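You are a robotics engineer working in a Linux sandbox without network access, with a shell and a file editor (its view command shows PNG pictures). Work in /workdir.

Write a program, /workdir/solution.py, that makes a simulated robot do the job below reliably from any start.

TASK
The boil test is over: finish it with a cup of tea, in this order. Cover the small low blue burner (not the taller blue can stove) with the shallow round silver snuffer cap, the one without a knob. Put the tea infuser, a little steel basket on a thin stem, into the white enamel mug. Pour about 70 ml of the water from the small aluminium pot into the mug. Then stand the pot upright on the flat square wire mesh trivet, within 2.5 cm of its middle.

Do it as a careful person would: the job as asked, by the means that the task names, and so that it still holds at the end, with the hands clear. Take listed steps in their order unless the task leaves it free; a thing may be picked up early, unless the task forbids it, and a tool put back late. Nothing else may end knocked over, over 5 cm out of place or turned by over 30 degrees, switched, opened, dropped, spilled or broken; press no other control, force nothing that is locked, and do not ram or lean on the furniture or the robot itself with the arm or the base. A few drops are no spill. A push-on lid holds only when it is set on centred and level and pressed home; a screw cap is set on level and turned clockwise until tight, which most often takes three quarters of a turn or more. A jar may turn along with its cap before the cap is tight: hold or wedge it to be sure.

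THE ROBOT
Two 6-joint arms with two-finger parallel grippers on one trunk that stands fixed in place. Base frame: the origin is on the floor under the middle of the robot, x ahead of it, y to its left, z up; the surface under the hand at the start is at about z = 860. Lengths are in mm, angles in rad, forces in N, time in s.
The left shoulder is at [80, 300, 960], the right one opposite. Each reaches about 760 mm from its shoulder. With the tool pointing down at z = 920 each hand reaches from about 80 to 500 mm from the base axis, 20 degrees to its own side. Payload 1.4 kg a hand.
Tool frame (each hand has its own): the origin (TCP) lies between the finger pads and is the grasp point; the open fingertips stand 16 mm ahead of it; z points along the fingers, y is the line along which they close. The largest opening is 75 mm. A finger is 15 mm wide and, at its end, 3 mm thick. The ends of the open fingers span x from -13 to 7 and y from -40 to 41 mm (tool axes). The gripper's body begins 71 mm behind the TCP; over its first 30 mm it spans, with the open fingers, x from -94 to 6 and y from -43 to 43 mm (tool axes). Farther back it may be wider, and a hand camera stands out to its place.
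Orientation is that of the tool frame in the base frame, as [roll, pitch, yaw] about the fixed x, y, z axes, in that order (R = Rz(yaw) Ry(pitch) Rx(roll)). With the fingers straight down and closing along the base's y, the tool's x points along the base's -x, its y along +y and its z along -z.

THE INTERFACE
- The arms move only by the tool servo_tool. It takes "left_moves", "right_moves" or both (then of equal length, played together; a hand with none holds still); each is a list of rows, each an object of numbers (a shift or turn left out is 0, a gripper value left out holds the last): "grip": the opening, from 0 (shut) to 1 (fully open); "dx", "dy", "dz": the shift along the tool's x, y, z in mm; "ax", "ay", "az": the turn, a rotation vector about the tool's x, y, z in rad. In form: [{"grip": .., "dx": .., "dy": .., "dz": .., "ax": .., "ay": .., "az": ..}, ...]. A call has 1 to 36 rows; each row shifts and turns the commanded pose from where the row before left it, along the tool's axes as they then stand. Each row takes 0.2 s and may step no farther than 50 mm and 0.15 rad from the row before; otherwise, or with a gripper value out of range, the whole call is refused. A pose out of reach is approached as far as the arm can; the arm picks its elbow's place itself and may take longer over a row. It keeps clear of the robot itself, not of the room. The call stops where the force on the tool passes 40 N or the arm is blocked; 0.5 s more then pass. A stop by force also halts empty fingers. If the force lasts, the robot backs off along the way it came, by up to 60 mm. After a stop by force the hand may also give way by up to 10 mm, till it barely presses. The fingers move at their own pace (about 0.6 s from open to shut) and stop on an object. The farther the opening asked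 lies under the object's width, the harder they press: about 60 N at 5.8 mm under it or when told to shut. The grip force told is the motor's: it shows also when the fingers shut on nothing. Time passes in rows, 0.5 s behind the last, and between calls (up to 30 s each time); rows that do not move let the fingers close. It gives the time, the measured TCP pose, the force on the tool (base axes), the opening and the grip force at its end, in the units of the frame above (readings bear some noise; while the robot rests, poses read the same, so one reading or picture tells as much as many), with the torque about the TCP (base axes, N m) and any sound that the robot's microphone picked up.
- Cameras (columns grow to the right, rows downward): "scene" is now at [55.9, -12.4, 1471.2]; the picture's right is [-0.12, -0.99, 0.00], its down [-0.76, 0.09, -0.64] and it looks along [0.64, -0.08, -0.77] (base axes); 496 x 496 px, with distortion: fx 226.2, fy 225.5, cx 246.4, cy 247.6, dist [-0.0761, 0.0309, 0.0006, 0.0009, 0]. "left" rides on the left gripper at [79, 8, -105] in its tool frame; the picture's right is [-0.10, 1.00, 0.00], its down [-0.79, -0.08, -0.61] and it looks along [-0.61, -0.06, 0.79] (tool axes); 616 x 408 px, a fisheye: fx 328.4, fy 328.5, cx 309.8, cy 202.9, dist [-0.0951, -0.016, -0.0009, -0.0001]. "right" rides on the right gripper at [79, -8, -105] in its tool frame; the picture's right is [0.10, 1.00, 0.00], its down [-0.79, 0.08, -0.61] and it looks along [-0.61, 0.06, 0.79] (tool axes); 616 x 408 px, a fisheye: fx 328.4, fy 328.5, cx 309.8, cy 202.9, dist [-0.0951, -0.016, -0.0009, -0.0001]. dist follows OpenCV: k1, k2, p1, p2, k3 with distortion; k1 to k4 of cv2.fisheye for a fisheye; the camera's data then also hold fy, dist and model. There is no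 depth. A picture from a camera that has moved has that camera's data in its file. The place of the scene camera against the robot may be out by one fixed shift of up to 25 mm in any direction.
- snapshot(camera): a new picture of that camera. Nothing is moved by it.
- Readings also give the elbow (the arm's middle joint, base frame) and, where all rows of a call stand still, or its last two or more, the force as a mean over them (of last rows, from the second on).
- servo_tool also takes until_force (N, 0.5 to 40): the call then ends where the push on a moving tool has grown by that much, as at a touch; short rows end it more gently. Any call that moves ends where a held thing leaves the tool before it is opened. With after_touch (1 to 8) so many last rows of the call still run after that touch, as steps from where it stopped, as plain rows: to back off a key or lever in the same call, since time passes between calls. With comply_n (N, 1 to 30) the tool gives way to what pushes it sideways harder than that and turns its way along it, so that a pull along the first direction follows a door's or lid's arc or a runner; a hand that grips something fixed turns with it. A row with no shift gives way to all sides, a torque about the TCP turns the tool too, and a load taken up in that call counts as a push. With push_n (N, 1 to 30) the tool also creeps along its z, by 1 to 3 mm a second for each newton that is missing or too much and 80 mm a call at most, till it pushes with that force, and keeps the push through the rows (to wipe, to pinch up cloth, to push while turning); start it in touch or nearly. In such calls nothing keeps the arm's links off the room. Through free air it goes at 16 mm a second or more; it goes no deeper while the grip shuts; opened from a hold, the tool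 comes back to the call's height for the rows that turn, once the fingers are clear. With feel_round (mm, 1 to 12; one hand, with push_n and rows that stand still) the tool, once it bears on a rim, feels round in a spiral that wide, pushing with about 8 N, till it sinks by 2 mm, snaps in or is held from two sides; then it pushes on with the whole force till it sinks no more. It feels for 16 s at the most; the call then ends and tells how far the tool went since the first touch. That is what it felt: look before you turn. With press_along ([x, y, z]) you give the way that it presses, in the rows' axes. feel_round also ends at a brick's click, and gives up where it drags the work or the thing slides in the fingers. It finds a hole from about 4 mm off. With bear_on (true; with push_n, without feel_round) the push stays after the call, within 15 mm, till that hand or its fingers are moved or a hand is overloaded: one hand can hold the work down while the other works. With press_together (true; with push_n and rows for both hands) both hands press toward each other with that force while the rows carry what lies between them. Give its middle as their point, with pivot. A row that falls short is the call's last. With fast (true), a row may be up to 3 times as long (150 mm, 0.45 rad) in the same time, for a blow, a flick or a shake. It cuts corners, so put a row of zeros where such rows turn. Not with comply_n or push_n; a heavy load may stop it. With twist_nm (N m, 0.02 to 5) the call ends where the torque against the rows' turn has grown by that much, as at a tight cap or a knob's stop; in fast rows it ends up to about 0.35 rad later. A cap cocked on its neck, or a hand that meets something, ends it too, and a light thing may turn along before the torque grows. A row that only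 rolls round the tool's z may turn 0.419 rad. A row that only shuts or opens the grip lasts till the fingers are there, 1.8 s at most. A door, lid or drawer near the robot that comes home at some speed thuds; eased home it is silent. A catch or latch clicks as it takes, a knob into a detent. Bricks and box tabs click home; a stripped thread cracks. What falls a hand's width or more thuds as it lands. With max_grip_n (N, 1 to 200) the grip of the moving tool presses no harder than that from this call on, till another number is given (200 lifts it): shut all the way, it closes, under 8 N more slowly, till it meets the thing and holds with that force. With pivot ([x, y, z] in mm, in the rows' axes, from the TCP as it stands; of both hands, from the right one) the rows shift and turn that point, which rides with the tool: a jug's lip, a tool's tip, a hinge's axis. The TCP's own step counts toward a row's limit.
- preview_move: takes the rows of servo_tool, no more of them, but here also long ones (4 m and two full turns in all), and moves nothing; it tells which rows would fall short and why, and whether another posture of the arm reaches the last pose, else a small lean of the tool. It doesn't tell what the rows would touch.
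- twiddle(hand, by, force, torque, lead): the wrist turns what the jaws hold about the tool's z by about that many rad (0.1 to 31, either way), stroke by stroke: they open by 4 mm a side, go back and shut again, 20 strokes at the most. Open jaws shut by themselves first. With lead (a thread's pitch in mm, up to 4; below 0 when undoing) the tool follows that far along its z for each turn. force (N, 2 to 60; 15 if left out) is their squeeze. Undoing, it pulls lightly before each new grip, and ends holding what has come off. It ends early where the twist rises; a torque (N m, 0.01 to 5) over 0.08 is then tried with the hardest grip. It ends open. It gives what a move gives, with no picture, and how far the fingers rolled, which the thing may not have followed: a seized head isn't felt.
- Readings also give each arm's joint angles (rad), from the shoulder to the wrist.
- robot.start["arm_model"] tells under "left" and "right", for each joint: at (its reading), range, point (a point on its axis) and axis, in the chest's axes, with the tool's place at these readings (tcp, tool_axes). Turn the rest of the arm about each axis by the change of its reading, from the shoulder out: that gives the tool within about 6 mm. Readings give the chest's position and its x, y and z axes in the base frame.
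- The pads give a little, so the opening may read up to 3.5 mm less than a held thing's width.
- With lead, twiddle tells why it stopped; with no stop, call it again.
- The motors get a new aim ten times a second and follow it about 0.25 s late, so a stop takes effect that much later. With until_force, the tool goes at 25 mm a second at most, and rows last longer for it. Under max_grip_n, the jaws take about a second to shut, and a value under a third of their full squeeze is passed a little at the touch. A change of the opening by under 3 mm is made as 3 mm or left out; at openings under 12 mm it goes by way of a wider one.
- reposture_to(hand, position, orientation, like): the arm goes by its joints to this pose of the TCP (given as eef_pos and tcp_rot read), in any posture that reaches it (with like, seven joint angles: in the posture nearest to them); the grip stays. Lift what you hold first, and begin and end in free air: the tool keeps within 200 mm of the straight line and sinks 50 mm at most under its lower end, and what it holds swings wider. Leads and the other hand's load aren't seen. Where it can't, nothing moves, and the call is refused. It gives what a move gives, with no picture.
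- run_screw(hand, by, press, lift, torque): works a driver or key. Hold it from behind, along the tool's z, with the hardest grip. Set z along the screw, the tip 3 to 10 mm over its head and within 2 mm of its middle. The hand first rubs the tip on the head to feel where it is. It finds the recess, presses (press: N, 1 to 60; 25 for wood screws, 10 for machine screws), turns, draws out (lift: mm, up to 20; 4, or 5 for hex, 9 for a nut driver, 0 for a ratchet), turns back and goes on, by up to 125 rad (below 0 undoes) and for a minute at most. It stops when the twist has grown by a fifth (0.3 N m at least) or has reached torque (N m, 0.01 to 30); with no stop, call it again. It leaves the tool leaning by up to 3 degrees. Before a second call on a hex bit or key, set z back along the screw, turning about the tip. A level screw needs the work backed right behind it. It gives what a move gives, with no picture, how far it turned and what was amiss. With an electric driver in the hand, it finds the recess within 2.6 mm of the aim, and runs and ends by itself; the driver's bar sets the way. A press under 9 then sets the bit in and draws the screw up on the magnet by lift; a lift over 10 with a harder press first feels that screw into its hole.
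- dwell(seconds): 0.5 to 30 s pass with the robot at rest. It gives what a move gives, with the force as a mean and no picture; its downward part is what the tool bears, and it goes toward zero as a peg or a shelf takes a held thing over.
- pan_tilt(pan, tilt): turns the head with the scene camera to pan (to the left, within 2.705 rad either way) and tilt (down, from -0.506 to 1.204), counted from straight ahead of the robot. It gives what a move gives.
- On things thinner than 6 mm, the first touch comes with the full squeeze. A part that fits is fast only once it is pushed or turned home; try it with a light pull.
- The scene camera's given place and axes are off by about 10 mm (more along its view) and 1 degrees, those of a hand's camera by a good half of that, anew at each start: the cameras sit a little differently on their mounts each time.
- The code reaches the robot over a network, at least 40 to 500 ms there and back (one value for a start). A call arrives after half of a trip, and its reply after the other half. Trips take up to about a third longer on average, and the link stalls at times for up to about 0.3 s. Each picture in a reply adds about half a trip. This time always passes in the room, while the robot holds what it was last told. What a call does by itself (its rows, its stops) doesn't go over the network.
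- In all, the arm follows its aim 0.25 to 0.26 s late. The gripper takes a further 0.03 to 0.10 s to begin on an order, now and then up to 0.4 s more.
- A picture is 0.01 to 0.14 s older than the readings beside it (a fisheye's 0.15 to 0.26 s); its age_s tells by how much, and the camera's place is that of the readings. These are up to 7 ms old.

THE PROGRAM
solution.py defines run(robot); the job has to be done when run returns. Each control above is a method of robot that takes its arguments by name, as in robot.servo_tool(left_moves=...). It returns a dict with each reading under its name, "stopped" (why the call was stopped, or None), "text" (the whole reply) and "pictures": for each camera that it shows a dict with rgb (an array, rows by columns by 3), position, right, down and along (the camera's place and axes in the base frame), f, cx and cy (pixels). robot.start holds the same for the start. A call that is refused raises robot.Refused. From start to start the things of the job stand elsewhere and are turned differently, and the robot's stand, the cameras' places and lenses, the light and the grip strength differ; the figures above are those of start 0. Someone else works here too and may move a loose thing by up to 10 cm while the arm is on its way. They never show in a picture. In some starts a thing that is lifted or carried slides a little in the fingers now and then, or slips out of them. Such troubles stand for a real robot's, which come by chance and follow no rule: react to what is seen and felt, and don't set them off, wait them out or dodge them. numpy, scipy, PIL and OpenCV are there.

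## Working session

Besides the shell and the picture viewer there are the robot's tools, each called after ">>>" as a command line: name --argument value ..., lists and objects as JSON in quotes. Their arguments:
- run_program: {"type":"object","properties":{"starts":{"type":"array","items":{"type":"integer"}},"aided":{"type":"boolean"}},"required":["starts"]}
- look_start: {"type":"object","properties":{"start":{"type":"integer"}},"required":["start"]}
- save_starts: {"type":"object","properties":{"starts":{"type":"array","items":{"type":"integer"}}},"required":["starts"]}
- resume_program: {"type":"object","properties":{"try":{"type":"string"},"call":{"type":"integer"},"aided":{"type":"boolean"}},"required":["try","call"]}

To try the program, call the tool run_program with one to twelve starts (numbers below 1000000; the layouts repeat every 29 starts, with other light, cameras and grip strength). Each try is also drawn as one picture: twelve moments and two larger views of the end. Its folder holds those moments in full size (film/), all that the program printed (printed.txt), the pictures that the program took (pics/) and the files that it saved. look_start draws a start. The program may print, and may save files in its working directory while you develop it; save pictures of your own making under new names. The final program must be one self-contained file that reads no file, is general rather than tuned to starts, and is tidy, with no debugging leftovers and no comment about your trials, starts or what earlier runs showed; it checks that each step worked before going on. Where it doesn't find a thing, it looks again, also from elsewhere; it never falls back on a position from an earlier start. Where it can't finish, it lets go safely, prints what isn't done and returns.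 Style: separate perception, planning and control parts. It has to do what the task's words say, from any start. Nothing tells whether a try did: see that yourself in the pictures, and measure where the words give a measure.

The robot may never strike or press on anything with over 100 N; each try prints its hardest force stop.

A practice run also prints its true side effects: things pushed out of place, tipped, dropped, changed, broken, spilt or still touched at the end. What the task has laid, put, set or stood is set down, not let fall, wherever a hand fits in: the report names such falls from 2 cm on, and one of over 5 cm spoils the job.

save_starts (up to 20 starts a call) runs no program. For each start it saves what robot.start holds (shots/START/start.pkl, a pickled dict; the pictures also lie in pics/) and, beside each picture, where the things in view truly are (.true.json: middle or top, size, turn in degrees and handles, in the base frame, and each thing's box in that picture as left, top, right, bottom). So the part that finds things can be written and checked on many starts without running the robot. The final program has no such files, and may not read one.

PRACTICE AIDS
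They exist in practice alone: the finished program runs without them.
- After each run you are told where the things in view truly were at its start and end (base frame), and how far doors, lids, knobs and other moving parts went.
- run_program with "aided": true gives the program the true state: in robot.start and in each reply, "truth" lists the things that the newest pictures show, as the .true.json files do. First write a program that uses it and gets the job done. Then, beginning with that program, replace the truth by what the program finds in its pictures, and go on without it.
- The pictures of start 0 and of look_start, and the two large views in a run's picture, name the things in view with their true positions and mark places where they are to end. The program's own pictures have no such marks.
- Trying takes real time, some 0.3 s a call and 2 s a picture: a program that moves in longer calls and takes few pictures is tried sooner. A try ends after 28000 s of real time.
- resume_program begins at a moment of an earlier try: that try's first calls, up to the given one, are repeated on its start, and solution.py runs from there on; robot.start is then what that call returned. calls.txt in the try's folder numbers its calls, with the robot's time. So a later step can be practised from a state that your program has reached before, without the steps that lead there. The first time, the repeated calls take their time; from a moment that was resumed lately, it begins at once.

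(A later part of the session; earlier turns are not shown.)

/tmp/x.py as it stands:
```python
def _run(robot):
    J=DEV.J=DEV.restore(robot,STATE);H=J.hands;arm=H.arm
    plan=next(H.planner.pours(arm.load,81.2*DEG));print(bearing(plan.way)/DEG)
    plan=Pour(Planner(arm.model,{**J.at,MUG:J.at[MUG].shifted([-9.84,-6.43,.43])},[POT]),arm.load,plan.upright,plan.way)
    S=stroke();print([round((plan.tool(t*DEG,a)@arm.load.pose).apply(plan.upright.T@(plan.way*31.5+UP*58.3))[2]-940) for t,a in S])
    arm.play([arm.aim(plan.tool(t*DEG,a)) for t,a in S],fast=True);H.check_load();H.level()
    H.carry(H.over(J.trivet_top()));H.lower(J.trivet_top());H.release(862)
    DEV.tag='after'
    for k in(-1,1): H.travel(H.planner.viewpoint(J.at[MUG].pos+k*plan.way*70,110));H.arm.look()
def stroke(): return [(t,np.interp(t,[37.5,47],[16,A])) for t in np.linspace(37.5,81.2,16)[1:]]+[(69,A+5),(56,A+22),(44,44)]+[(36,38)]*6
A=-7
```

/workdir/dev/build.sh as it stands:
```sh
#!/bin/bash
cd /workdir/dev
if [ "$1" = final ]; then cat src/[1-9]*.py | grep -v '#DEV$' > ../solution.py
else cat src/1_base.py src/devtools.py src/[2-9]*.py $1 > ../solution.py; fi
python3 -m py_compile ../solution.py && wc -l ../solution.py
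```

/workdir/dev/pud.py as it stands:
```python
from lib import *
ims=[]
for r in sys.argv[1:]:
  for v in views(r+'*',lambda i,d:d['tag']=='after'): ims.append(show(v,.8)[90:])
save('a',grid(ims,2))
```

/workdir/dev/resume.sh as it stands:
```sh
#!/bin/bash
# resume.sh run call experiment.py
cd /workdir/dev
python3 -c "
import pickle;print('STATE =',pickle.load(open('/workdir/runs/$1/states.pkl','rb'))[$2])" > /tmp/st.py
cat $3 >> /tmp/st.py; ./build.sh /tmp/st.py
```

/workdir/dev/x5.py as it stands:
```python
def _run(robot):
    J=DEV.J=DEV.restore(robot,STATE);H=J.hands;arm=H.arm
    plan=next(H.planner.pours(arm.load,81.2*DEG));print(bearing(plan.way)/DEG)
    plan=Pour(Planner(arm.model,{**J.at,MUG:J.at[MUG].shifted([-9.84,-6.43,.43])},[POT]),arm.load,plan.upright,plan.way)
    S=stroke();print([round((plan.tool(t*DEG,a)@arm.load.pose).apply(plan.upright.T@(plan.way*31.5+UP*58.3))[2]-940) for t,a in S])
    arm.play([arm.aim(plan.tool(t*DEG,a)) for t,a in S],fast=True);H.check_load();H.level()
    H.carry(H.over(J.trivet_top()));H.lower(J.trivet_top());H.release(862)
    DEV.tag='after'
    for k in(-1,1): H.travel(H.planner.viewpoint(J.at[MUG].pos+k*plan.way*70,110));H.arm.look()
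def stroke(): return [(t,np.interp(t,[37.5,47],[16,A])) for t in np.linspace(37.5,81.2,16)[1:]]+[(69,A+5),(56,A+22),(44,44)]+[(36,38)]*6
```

>>> resume_program --try "028_start4" --call 203 --aided true

```text
start 4: the program ran to its end; ended at 705 s after 20 calls; force stops 0; side effects: none; picture: runs/029_start4/film.png
truly, at the start (base frame, mm): silver snuffer cap middle [626.0, 174.0, 871.0], turned -172.0 degrees; small blue burner middle [628.0, 45.0, 873.0], turned -80.0 degrees; steel tea infuser middle [382.0, 184.0, 912.0], turned -81.0 degrees; enamel mug middle [440.0, -160.0, 900.0], turned -108.0 degrees; aluminium pot middle [720.0, -56.0, 891.0], turned -17.0 degrees; mesh trivet top top [495.0, 30.0, 862.0], turned -90.0 degrees; square mesh trivet middle [495.0, 30.0, 861.0], turned -90.0 degrees; lighter trigger middle [617.0, 490.0, 881.0], slid to -0.0 (shut 0.0, open 3.0); scale power button middle [669.0, -182.0, 876.0], slid to -0.0 (shut 0.0, open 2.0); scale tare button middle [693.0, -265.0, 876.0], slid to -0.0 (shut 0.0, open 2.0); green long lighter middle [619.0, 463.0, 870.0], turned -86.0 degrees; teaspoon middle [605.0, -500.0, 867.0], turned -87.0 degrees; white bottle cap middle [740.0, -345.0, 867.0], turned -90.0 degrees; black digital scale middle [736.0, -207.0, 869.0], turned -74.0 degrees; aluminium pot lid middle [745.0, 405.0, 870.0], turned -90.0 degrees; stopwatch start button middle [717.0, 492.0, 878.0], slid to -0.0 (shut 0.0, open 2.0)
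truly, at the end (base frame, mm): silver snuffer cap middle [629.0, 44.0, 879.0], turned 177.0 degrees; small blue burner middle [628.0, 45.0, 873.0], turned -80.0 degrees; steel tea infuser middle [435.0, -153.0, 916.0], turned -116.0 degrees; enamel mug middle [441.0, -160.0, 900.0], turned -108.0 degrees; aluminium pot middle [503.0, 37.0, 891.0], turned -33.0 degrees; mesh trivet top top [495.0, 30.0, 862.0], turned -90.0 degrees; scale power button middle [669.0, -182.0, 876.0], slid to -0.0 (shut 0.0, open 2.0); square mesh trivet middle [495.0, 30.0, 861.0], turned -90.0 degrees; scale tare button middle [693.0, -265.0, 876.0], slid to -0.0 (shut 0.0, open 2.0); black digital scale middle [736.0, -207.0, 869.0], turned -74.0 degrees; lighter trigger middle [617.0, 490.0, 881.0], slid to -0.0 (shut 0.0, open 3.0); aluminium heat sheet middle [694.0, 30.0, 861.0], turned -90.0 degrees; green long lighter middle [619.0, 463.0, 870.0], turned -86.0 degrees; white bottle cap middle [740.0, -345.0, 867.0], turned -90.0 degrees; teaspoon middle [605.0, -500.0, 867.0], turned -87.0 degrees; small mesh pot stand middle [739.0, 68.0, 880.0], turned -62.0 degrees
truly, parts that move: lighter trigger slides from 0 (shut) to 3 (open) mm: -0 at the start, -0 to -0 on the way, -0 at the end; scale power button slides from 0 (shut) to 2 (open) mm: -0 at the start, -0 to -0 on the way, -0 at the end; scale tare button slides from 0 (shut) to 2 (open) mm: -0 at the start, -0 to -0 on the way, -0 at the end; stopwatch start button slides from 0 (shut) to 2 (open) mm: -0 at the start, -0 to -0 on the way, -0 at the end
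```

```bash
cd /workdir/dev && head -3 ../runs/029*/log.txt | cut -c1-150; echo "A=-7" | cat x5.py - > /tmp/x.py; ./resume.sh 028_start4 202 /tmp/x.py
```

```text
-33.34326369923702
[65, 57, 52, 50, 47, 46, 45, 45, 44, 44, 43, 42, 42, 41, 41, 45, 62, 81, 86, 86, 86, 86, 86, 86]
  v0 load 0.47 gap 63.0 [ 0.6  0.4 -2.2  0.   0. ] vs truth [-10.9  -5.8   3.4] tilt 36.7/36
1868 ../solution.py
```

>>> resume_program --try "028_start4" --call 203 --aided true

```text
start 4: the program ran to its end; ended at 705 s after 20 calls; force stops 0; side effects: none; picture: runs/030_start4/film.png
truly, at the start (base frame, mm): silver snuffer cap middle [626.0, 174.0, 871.0], turned -172.0 degrees; small blue burner middle [628.0, 45.0, 873.0], turned -80.0 degrees; steel tea infuser middle [382.0, 184.0, 912.0], turned -81.0 degrees; enamel mug middle [440.0, -160.0, 900.0], turned -108.0 degrees; aluminium pot middle [720.0, -56.0, 891.0], turned -17.0 degrees; mesh trivet top top [495.0, 30.0, 862.0], turned -90.0 degrees; square mesh trivet middle [495.0, 30.0, 861.0], turned -90.0 degrees; lighter trigger middle [617.0, 490.0, 881.0], slid to -0.0 (shut 0.0, open 3.0); scale power button middle [669.0, -182.0, 876.0], slid to -0.0 (shut 0.0, open 2.0); scale tare button middle [693.0, -265.0, 876.0], slid to -0.0 (shut 0.0, open 2.0); green long lighter middle [619.0, 463.0, 870.0], turned -86.0 degrees; teaspoon middle [605.0, -500.0, 867.0], turned -87.0 degrees; white bottle cap middle [740.0, -345.0, 867.0], turned -90.0 degrees; black digital scale middle [736.0, -207.0, 869.0], turned -74.0 degrees; aluminium pot lid middle [745.0, 405.0, 870.0], turned -90.0 degrees; stopwatch start button middle [717.0, 492.0, 878.0], slid to -0.0 (shut 0.0, open 2.0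)
truly, at the end (base frame, mm): silver snuffer cap middle [629.0, 44.0, 879.0], turned 177.0 degrees; small blue burner middle [628.0, 45.0, 873.0], turned -80.0 degrees; steel tea infuser middle [435.0, -153.0, 916.0], turned -116.0 degrees; enamel mug middle [441.0, -160.0, 900.0], turned -108.0 degrees; aluminium pot middle [501.0, 36.0, 891.0], turned -33.0 degrees; mesh trivet top top [495.0, 30.0, 862.0], turned -90.0 degrees; square mesh trivet middle [495.0, 30.0, 861.0], turned -90.0 degrees; scale power button middle [669.0, -182.0, 876.0], slid to -0.0 (shut 0.0, open 2.0); black digital scale middle [736.0, -207.0, 869.0], turned -74.0 degrees; aluminium heat sheet middle [694.0, 30.0, 861.0], turned -90.0 degrees; green long lighter middle [619.0, 463.0, 870.0], turned -86.0 degrees; white bottle cap middle [740.0, -345.0, 867.0], turned -90.0 degrees; teaspoon middle [605.0, -500.0, 867.0], turned -87.0 degrees; small mesh pot stand middle [739.0, 68.0, 880.0], turned -62.0 degrees; thermometer probe middle [856.0, -78.0, 981.0], turned -90.0 degrees; clear water bottle middle [852.0, -71.0, 958.0], turned -90.0 degrees
truly, parts that move: lighter trigger slides from 0 (shut) to 3 (open) mm: -0 at the start, -0 to -0 on the way, -0 at the end; scale power button slides from 0 (shut) to 2 (open) mm: -0 at the start, -0 to -0 on the way, -0 at the end; scale tare button slides from 0 (shut) to 2 (open) mm: -0 at the start, -0 to -0 on the way, -0 at the end; stopwatch start button slides from 0 (shut) to 2 (open) mm: -0 at the start, -0 to -0 on the way, -0 at the end
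```

```bash
cd /workdir/dev && sed -i 's/show(v,.9)/show(v,.8)[90:]/' pud.py && python3 pud.py 029 030
```

```text
(no output)
```

View /workdir/view/a.png

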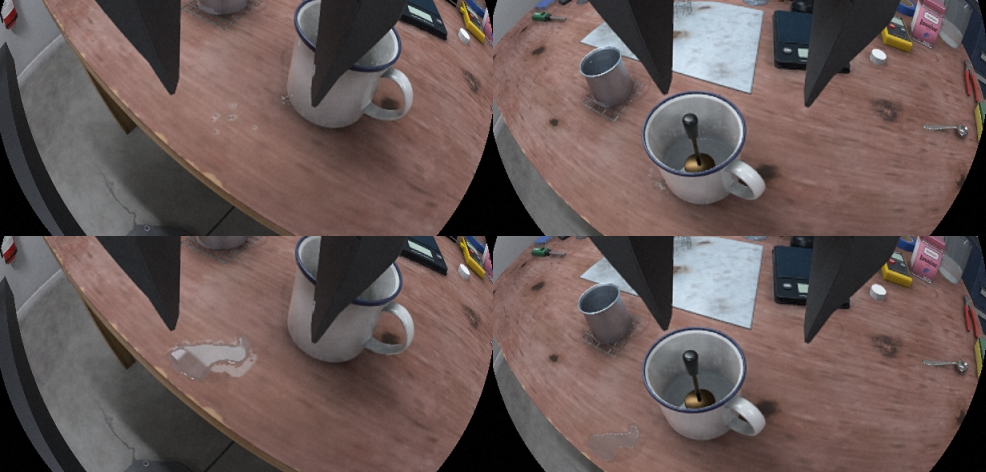

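```bash
cd /workdir/dev; ls; ls src; cat build.sh; cat src/1_base.py src/2_view.py
```

```text
build.sh
cam.py
ed.py
exp_base.py
exp_setup.py
flag.py
kin.py
lg.sh
lib.py
list.py
old
pud.py
resume.sh
sm.py
src
t1.py
t2.py
t3.py
t4.py
t5.py
t6.py
tplan.py
view.py
x1.py
x2.py
x3.py
x4.py
x5.py
1_base.py
2_view.py
3_things.py
4_kin.py
5_plan.py
6_arm.py
7_job.py
devtools.py
#!/bin/bash
cd /workdir/dev
if [ "$1" = final ]; then cat src/[1-9]*.py | grep -v '#DEV$' > ../solution.py
else cat src/1_base.py src/devtools.py src/[2-9]*.py $1 > ../solution.py; fi
python3 -m py_compile ../solution.py && wc -l ../solution.py
"""Snuff the burner, put the infuser in the mug, pour 70 ml and stand the pot on the trivet.

Lengths are in mm, angles in rad and volumes in ml; places are in the base frame unless said otherwise.
"""
from copy import copy
from dataclasses import dataclass
from functools import lru_cache
from itertools import islice, product

import cv2
import numpy as np
from scipy.linalg import block_diag
from scipy.ndimage import gaussian_filter1d
from scipy.optimize import brentq
from scipy.spatial.transform import Rotation

cv2.setNumThreads(1)

BENCH_Z = 860.0
SHEET_Z = BENCH_Z + 1.5
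OPENING = 75.0
UP = np.array([0.0, 0.0, 1.0])
DEG = np.pi / 180


class Trouble(Exception):
    """A step can't be done."""


class Setback(Trouble):
    """A step has gone wrong, but may be tried again."""


# ======================================================================================
# Geometry
# ======================================================================================

def unit(v):
    return v / np.linalg.norm(v, axis=-1, keepdims=True)


def turn(vector):
    return Rotation.from_rotvec(vector).as_matrix()


def turn_vector(matrix):
    return Rotation.from_matrix(matrix).as_rotvec()


def heading(angle):
    return np.stack([np.cos(angle), np.sin(angle), np.zeros(np.shape(angle))], -1)


def bearing(v):
    return np.arctan2(v[..., 1], v[..., 0])


def wrap(angle):
    return (angle + np.pi) % (2 * np.pi) - np.pi


def apart(a, b):
    """Distance as seen from above."""
    return np.linalg.norm((a - b)[..., :2], axis=-1)


def lattice(*axes):
    return np.stack(np.meshgrid(*axes, indexing="ij"), -1).reshape(-1, len(axes))


def level_grid(xs, ys, z):
    return lattice(xs, ys, [z]).reshape(len(xs), len(ys), 3)


def on_bench(places):
    """Whether places lie in the part of the bench that the hands can work in."""
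    return (places[..., 0] > 280) & (places[..., 0] < 850) & (np.abs(places[..., 1]) < 460)


@dataclass(frozen=True)
class Pose:
    pos: np.ndarray
    R: np.ndarray

    @property
    def z(self):
        return self.R[:, 2]

    def __matmul__(self, other):
        return Pose(self.pos + self.R @ other.pos, self.R @ other.R)

    def __sub__(self, other):
        """The shift and turn, in base axes, that lead from the other pose to this one."""
        return np.r_[self.pos - other.pos, turn_vector(self.R @ other.R.T)]

    def __add__(self, step):
        return Pose(self.pos + step[:3], turn(step[3:]) @ self.R)

    def shifted(self, shift):
        return Pose(self.pos + shift, self.R)

    def levelled(self, height):
        return Pose(np.r_[self.pos[:2], height], turn(UP * bearing(self.R[:, 0])))

    def inverse(self):
        return Pose(-self.R.T @ self.pos, self.R.T)

    def apply(self, points):
        return np.asarray(points) @ self.R.T + self.pos


# ======================================================================================
# Perception: cameras and their true poses
# ======================================================================================

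def blur(image, sigma):
    return cv2.GaussianBlur(image, (0, 0), sigma)


def sample(image, pixels):
    """Interpolated values of an image at any array of pixel places; zero outside."""
    flat = np.clip(pixels, -9, 9999).reshape(-1, 2).astype(np.float32)
    rows = np.pad(flat, ((0, -len(flat) % 512), (0, 0))).reshape(-1, 512, 2)
    values = cv2.remap(image, rows, None, cv2.INTER_LINEAR).reshape((-1,) + image.shape[2:])
    return values[:len(flat)].reshape(pixels.shape[:-1] + image.shape[2:])


def flanks(line, reach):
    """The pixels to the left and to the right of each piece of a line of pixels."""
    middle = (line[..., 1:, :] + line[..., :-1, :]) / 2
    normal = reach * unit(np.diff(line, axis=-2) + 1e-9)[..., ::-1] * [-1, 1]
    return middle - normal, middle + normal


def across(image, line, reach):
    left, right = flanks(line, reach)
    return sample(image, right) - sample(image, left)


def climb(score, start, steps, rounds=5):
    """Coarse-to-fine search near a start for the parameters that score best."""
    best, steps = np.array(start, float), np.array(steps, float)
    moves = lattice(*[[0, -1, 1] if step else [0] for step in steps])
    for _ in range(rounds):
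        for _ in range(12):
            values = score(best + moves * steps)
            best = best + moves[values.argmax()] * steps
            if values.argmax() == 0:
                break
        steps /= 2
    return best, values.max()


@dataclass(eq=False)
class Photo:
    rgb: np.ndarray
    wood: np.ndarray = None  # the colour that the bench's wood has in it


class View:
    """A picture with its lens, the pose read for its camera and the best known true pose."""

    def __init__(self, camera, picture):
        self.camera = camera
        self.photo = Photo(picture["rgb"])
        self.focal = np.array([picture["f"], picture.get("fy", picture["f"])])
        self.centre = np.array([picture["cx"], picture["cy"]])
        self.dist = np.array(picture.get("dist", np.zeros(5)), float)
        self.fisheye = picture.get("model") == "fisheye"
        axes = np.column_stack([picture[k] for k in ("right", "down", "along")])
        self.pose = self.read = Pose(np.array(picture["position"], float), turn(turn_vector(axes)))
        self.error_basis = np.eye(6)
        self.clear = self.field()

    @property
    def rgb(self):
        return self.photo.rgb.astype(np.float32)

    @property
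    def cues(self):
        return recent_cues(self.photo)

    def field(self):
        """Which pixels the lens fills."""
        field = np.pad(np.ones(np.subtract(self.rgb.shape[:2], 4), np.float32), 2)
        if self.fisheye:
            rows, cols = np.indices(field.shape)
            field[np.hypot(cols - self.centre[0], rows - self.centre[1]) > 0.92 * self.focal[0]] = 0
        return field

    def whole(self):
        view = copy(self)
        view.clear = self.field()
        return view

    def project(self, points):
        x, y, z = np.moveaxis((points - self.pose.pos) @ self.pose.R, -1, 0)
        k = self.dist
        if self.fisheye:
            r = np.hypot(x, y) + 1e-9
            t = np.minimum(np.arctan2(r, z), 1.4)
            gain = t * np.polyval([k[3], k[2], k[1], k[0], 1], t * t) / r
            a, b = x * gain, y * gain
        else:
            z = np.maximum(z, 1.0)
            x, y = x / z, y / z
            r2 = x * x + y * y
            gain = np.polyval([k[4], k[1], k[0], 1], r2)
            a = x * gain + 2 * k[2] * x * y + k[3] * (r2 + 2 * x * x)
            b = y * gain + k[2] * (r2 + 2 * y * y) + 2 * k[3] * x * y
        return np.stack([a, b], -1) * self.focal + self.centre

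    def edge_width(self, places):
        """The blur, in pixels, that suits the edges of things at these places."""
        pixels_per_mm = self.focal[0] / np.linalg.norm(places - self.pose.pos, axis=-1)
        return np.array([0.8, 1.5, 2.5])[np.digitize(pixels_per_mm, [0.7, 1.4])]

    def without(self, *polygons, margin=3):
        """The same view with these parts out of sight."""
        hidden = np.zeros(self.clear.shape, np.uint8)
        for polygon in polygons:
            cv2.fillPoly(hidden, [np.clip(polygon, -3000, 3000).astype(np.int32)], 1)
        view = copy(self)
        view.clear = self.clear * (cv2.dilate(hidden, np.ones((2 * margin + 1,) * 2, np.uint8)) == 0)
        return view


FINGER_OUTLINE = np.array([
    [-54, 3, -38], [-38.5, 1.3, -22.5], [-22.5, 0.1, -6.5], [-10, -0.7, 6], [-3.5, -0.6, 12.5], [2, 0.9, 18],
    [5.7, 1.7, 14.7], [6.3, 3, 10.7], [6.3, 5.2, -1.5], [6.3, 8, -15], [6.3, 17, -37], [6.3, 23, -50],
    [6.3, 24, -75], [-80, 3, -75]])
PALM_OUTLINE = np.array([[6, -62, -70], [-70, -45, -50], [-70, 0, -45], [-70, 45, -50], [6, 62, -70],
                         [6, 62, -130], [6, -62, -130]])


def finger_outlines(gap):
    """The fingers' outlines as the hand's camera sees them, in tool axes."""
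    return [(FINGER_OUTLINE + [0, gap / 2, 0]) * [1, side, 1] for side in (-1, 1)]


def find_mount(view, tool, gap):
    """How well the fingers' outline is found, and the camera's true pose in tool axes that it gives."""
    red = blur(view.rgb[..., 0], 1.0) + 10
    knots = np.arange(1, 10.01, 0.25)
    lines = [tool.apply(np.column_stack([np.interp(knots, range(len(outline)), c) for c in outline.T]))
             for outline in finger_outlines(gap)]
    lines = np.array([lines[0], lines[1][::-1]])

    def rise(shifts, image, reach):
        return across(image, view.project(lines + (shifts @ view.pose.R.T)[:, None, None]), reach)

    sideways = np.arange(-20, 21, 1.25)
    shifts = lattice(sideways, sideways, np.arange(-20, 21, 4))
    rough = np.tanh(rise(shifts, np.log(red), 3) / 0.3).mean((1, 2))
    shift, _ = climb(lambda s: rise(s, red, 1.2).mean((1, 2)), shifts[rough.argmax()], [0.6, 0.6, 2])
    return rough.max(), tool.inverse() @ view.pose.shifted(-view.pose.R @ shift)


class Overhead:
    """A view of the bench top redrawn as seen from straight above."""

    CELL = 1.5
    GRID = level_grid(np.arange(280, 940, CELL), np.arange(-520, 520, CELL), BENCH_Z)

    def __init__(self, view):
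        self.view, self.pose = view, view.pose
        pixels = view.project(self.GRID)
        rgb = sample(view.rgb, pixels) + 8
        distance = np.linalg.norm(self.GRID - view.pose.pos, axis=-1)
        steep = max(view.pose.pos[2] - BENCH_Z, 1) / distance
        self.grain = (distance / view.focal[0] / np.sqrt(steep) / self.CELL).astype(np.float32)
        usable = (sample(view.clear, pixels) > 0.99) & (steep > 0.22) & (self.grain < 4)
        self.usable = usable.astype(np.float32)
        self.light = np.log(rgb.mean(-1))
        smooth = blur(rgb, 1.5)
        redness = np.log(smooth[..., 0] / smooth[..., 1])
        wood = usable & (redness > 0.12) & (redness < 0.6)
        sheet = usable & (redness <= 0.12) & (self.light > (np.median(self.light[wood]) if wood.any() else 0) + 0.1)
        self.flat, self.sheet = wood | sheet, sheet

    def texture(self, sigma):
        def mean(s):
            return blur(self.light * self.usable, s) / (blur(self.usable, s) + 1e-6)
        return np.tanh((mean(sigma) - mean(6)) / 0.08) * self.usable

    def outdated(self):
        return np.abs((self.view.pose - self.pose) * [1, 1, 1, 300, 300, 300]).max() > 0.7

    def shared_detail(self, other):
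        return (self.usable * other.usable / (self.grain ** 2 + other.grain ** 2 + 3)).sum()


def patch_offset(patch, window):
    """Where a patch lies from the middle of a window, and how sharply that is known; None if it isn't there."""
    score = cv2.matchTemplate(window, patch, cv2.TM_CCOEFF_NORMED)
    _, best, _, (v, u) = cv2.minMaxLoc(score)
    if best < 0.6 or min(u, v) == 0 or max(u, v) == len(score) - 1:
        return None
    s = score[u - 1:u + 2, v - 1:v + 2].astype(float)
    cross = (s[0, 2] + s[2, 0] - s[0, 0] - s[2, 2]) / 4
    curve = np.array([[2 * best - s[0, 1] - s[2, 1], cross], [cross, 2 * best - s[1, 0] - s[1, 2]]])
    if np.linalg.det(curve) < 1e-5:
        return None
    step = np.linalg.solve(curve, [(s[2, 1] - s[0, 1]) / 2, (s[1, 2] - s[1, 0]) / 2])
    return np.array([u, v]) - len(score) // 2 + np.clip(step, -1, 1), np.linalg.cholesky(curve * 12 / (1.04 - best)).T


class Ties:
    """The rays along which two views see the same bits of the bench's texture."""

    PATCH = 14

    def __init__(self, top_a, top_b, search):
        self.a, self.b = top_a.view, top_b.view
        n, edge = self.PATCH, self.PATCH + search
        both, flat, sheet = (cv2.blur(image.astype(np.float32), (2 * n + 1,) * 2)
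                             for image in (top_a.usable * top_b.usable, top_a.flat, top_a.sheet))
        good = np.pad(((both > 0.97) & (flat > 0.8))[edge:-edge, edge:-edge], edge)
        places = np.argwhere(good[::n, ::n]) * n
        self.tried, self.count = len(places), 0
        if self.tried < 8:
            return
        coarser = np.median(top_b.grain[good]) ** 2 - np.median(top_a.grain[good]) ** 2
        image_a = top_a.texture(np.sqrt(0.6 + 0.6 * max(coarser, 0)))
        image_b = top_b.texture(np.sqrt(0.6 + 0.6 * max(-coarser, 0)))
        found = []
        for i, j in places:
            hit = patch_offset(image_a[i - n:i + n + 1, j - n:j + n + 1],
                               image_b[i - edge:i + edge + 1, j - edge:j + edge + 1])
            if hit:
                found.append((Overhead.GRID[i, j], [*hit[0], 0], hit[1], min(1, 1.5 * sheet[i, j])))
        if len(found) < 8:
            return
        here, offset, sharp, on_sheet = map(np.array, zip(*found))
        reach = here + offset * Overhead.CELL - top_b.pose.pos
        onto_bench = np.eye(3)[:2] - reach[:, :2, None] / reach[:, 2, None, None] * UP
        self.gain = sharp @ onto_bench @ top_b.pose.R * np.linalg.norm(reach, axis=1)[:, None, None] / Overhead.CELL
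        self.rays = unit(here - top_a.pose.pos) @ top_a.pose.R
        self.z = BENCH_Z + (SHEET_Z - BENCH_Z) * on_sheet
        self.count = len(found)

    def misfit(self):
        """The residuals, and their derivatives by the shift and turn of either camera."""
        a, b = self.a.pose, self.b.pose
        rays = self.rays @ a.R.T
        out = rays * ((self.z - a.pos[2]) / np.minimum(rays[:, 2], -0.02))[:, None]
        back = a.pos + out - b.pos
        length = np.linalg.norm(back, axis=1)[:, None, None]
        gain = self.gain @ b.R.T / length
        error = gain @ back[:, :, None]
        gain = gain - error * back[:, None] / length ** 2
        slide = gain @ (np.eye(3) - out[:, :, None] / out[:, 2, None, None] * UP)
        by_a = np.concatenate([slide, np.cross(out[:, None], slide)], 2)
        by_b = -np.concatenate([gain, np.cross(back[:, None], gain)], 2)
        return error[..., 0], by_a, by_b


class BenchMap:
    """Finds true camera poses from the bench's texture, and learns from them how the read poses err.

    Each camera's error is linear in a few unknowns, whose spreads are given.
    """

    UNEXPLAINED = np.diag([0.9] * 3 + [0.22 * DEG] * 3) ** 2
    TIE_WORTH = 0.1
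    MOSTLY_BARE = lattice(np.arange(330, 561, 10), np.arange(-400, 401, 10), [BENCH_Z])

    def __init__(self, spreads):
        self.spreads = spreads
        self.belief = {camera: (np.zeros(len(s)), np.diag(s ** 2)) for camera, s in spreads.items()}
        self.tops, self.ties, self.wood = [], [], {}

    def balance(self, view):
        """Tells the view the colour that the bench's wood had in that camera's first view."""
        if view.camera not in self.wood:
            pixels = view.project(self.MOSTLY_BARE)
            self.wood[view.camera] = np.median(sample(view.rgb, pixels)[sample(view.clear, pixels) > 0.99], axis=0)
        view.photo.wood = self.wood[view.camera]
        return view

    def error(self, camera, basis):
        return basis @ self.belief[camera][0]

    def adjust(self, views, expected, covariance, all_ties, softness):
        """Moves the views' cameras to where the ties and the expected poses agree best."""
        index = {view: slice(6 * i, 6 * i + 6) for i, view in enumerate(views)}
        prior = np.linalg.inv(covariance)
        for soft in softness:
            H, g = prior.copy(), prior @ np.concatenate([v.pose - e for v, e in zip(views, expected)])
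            for ties in all_ties:
                error, by_a, by_b = ties.misfit()
                weight = self.TIE_WORTH ** 0.5 / (1 + (error ** 2).sum(1) / soft ** 2)
                parts = [(index[view], (J * weight[:, None, None]).reshape(-1, 6))
                         for view, J in ((ties.a, by_a), (ties.b, by_b)) if view in index]
                for rows, J in parts:
                    g[rows] += J.T @ (error * weight[:, None]).ravel()
                    for cols, K in parts:
                        H[rows, cols] += J.T @ K
            for view, step in zip(views, -np.linalg.solve(H, g).reshape(-1, 6)):
                view.pose += step

    @staticmethod
    def consensus(all_ties, covariance):
        """The step of the camera that most ties vote for."""
        error, J, _ = (np.concatenate(part) for part in zip(*(ties.misfit() for ties in all_ties)))
        prior = np.linalg.inv(covariance)
        picks = np.random.default_rng(0).integers(len(error), size=(600, 3))
        A, b = J[picks].reshape(-1, 6, 6), error[picks].reshape(-1, 6, 1)
        At = A.transpose(0, 2, 1)
        steps = -np.linalg.solve(At @ A + 16 * prior, At @ b)[..., 0]
        left = error + np.einsum("nij,kj->kni", J, steps)
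        votes = np.exp(-(left ** 2).sum(-1) / 72).sum(1) - 0.3 * (steps @ prior * steps).sum(1)
        return steps[votes.argmax()]

    def expect(self, view):
        """Sets the view's pose by what is known of its camera's error, and gives that pose's covariance."""
        view.pose = view.read + self.error(view.camera, view.error_basis)
        return view.error_basis @ self.belief[view.camera][1] @ view.error_basis.T + self.UNEXPLAINED

    def locate(self, view):
        """Corrects the view's pose by the bench's texture and learns from it; tells whether that worked."""
        covariance = self.expect(view)
        expected = view.pose
        stages = [(34, 3, [10, 8, 6, 4, 3]), (9, 3, [10, 7, 5, 3, 3]), (3, 5, [2.5] * 5)]
        unsure = np.diag(covariance)[3:].max() > (0.8 * DEG) ** 2
        for search, partners, softness in stages[0 if unsure else 1:]:
            top = Overhead(view)
            tried = [Ties(top, other, search) for other in sorted(self.tops, key=top.shared_detail)[-partners:]]
            found = [ties for ties in tried if ties.count]
            if not found:
                break
            if search > 10:
                view.pose += self.consensus(found, covariance)
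            self.adjust([view], [expected], 4 * covariance, found, softness)
        agreeing = sum((np.linalg.norm(ties.misfit()[0], axis=1) < 2.5).sum() for ties in found)
        off = view.pose - expected
        view.info = (agreeing, sum(t.tried for t in tried), (off / [1, 1, 1, DEG, DEG, DEG]).round(1), round(off @ np.linalg.solve(covariance, off)))  #DEV
        if agreeing < max(60, 0.2 * sum(ties.tried for ties in tried)) or off @ np.linalg.solve(covariance, off) > 150:
            view.pose = expected
            return False
        self.add(view, found)
        return True

    def add(self, view, ties=()):
        self.ties += ties
        views = sorted([top.view for top in self.tops] + [view], key=lambda v: v.camera)
        groups = {v.camera: [w for w in views if w.camera == v.camera] for v in views}
        bases = {camera: np.vstack([v.error_basis for v in group]) for camera, group in groups.items()}
        blocks = {camera: (B * self.spreads[camera] ** 2) @ B.T + np.kron(np.eye(len(B) // 6), self.UNEXPLAINED)
                  for camera, B in bases.items()}
        self.adjust(views, [v.read for v in views], block_diag(*blocks.values()), self.ties, [4, 3, 2.5, 2.5])
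        for camera, B in bases.items():
            prior = np.diag(self.spreads[camera] ** 2)
            gain = prior @ B.T @ np.linalg.inv(blocks[camera])
            self.belief[camera] = gain @ np.concatenate([v.pose - v.read for v in groups[camera]]), prior - gain @ B @ prior
        self.tops = [Overhead(top.view) if top.outdated() else top for top in self.tops] + [Overhead(view)]
```

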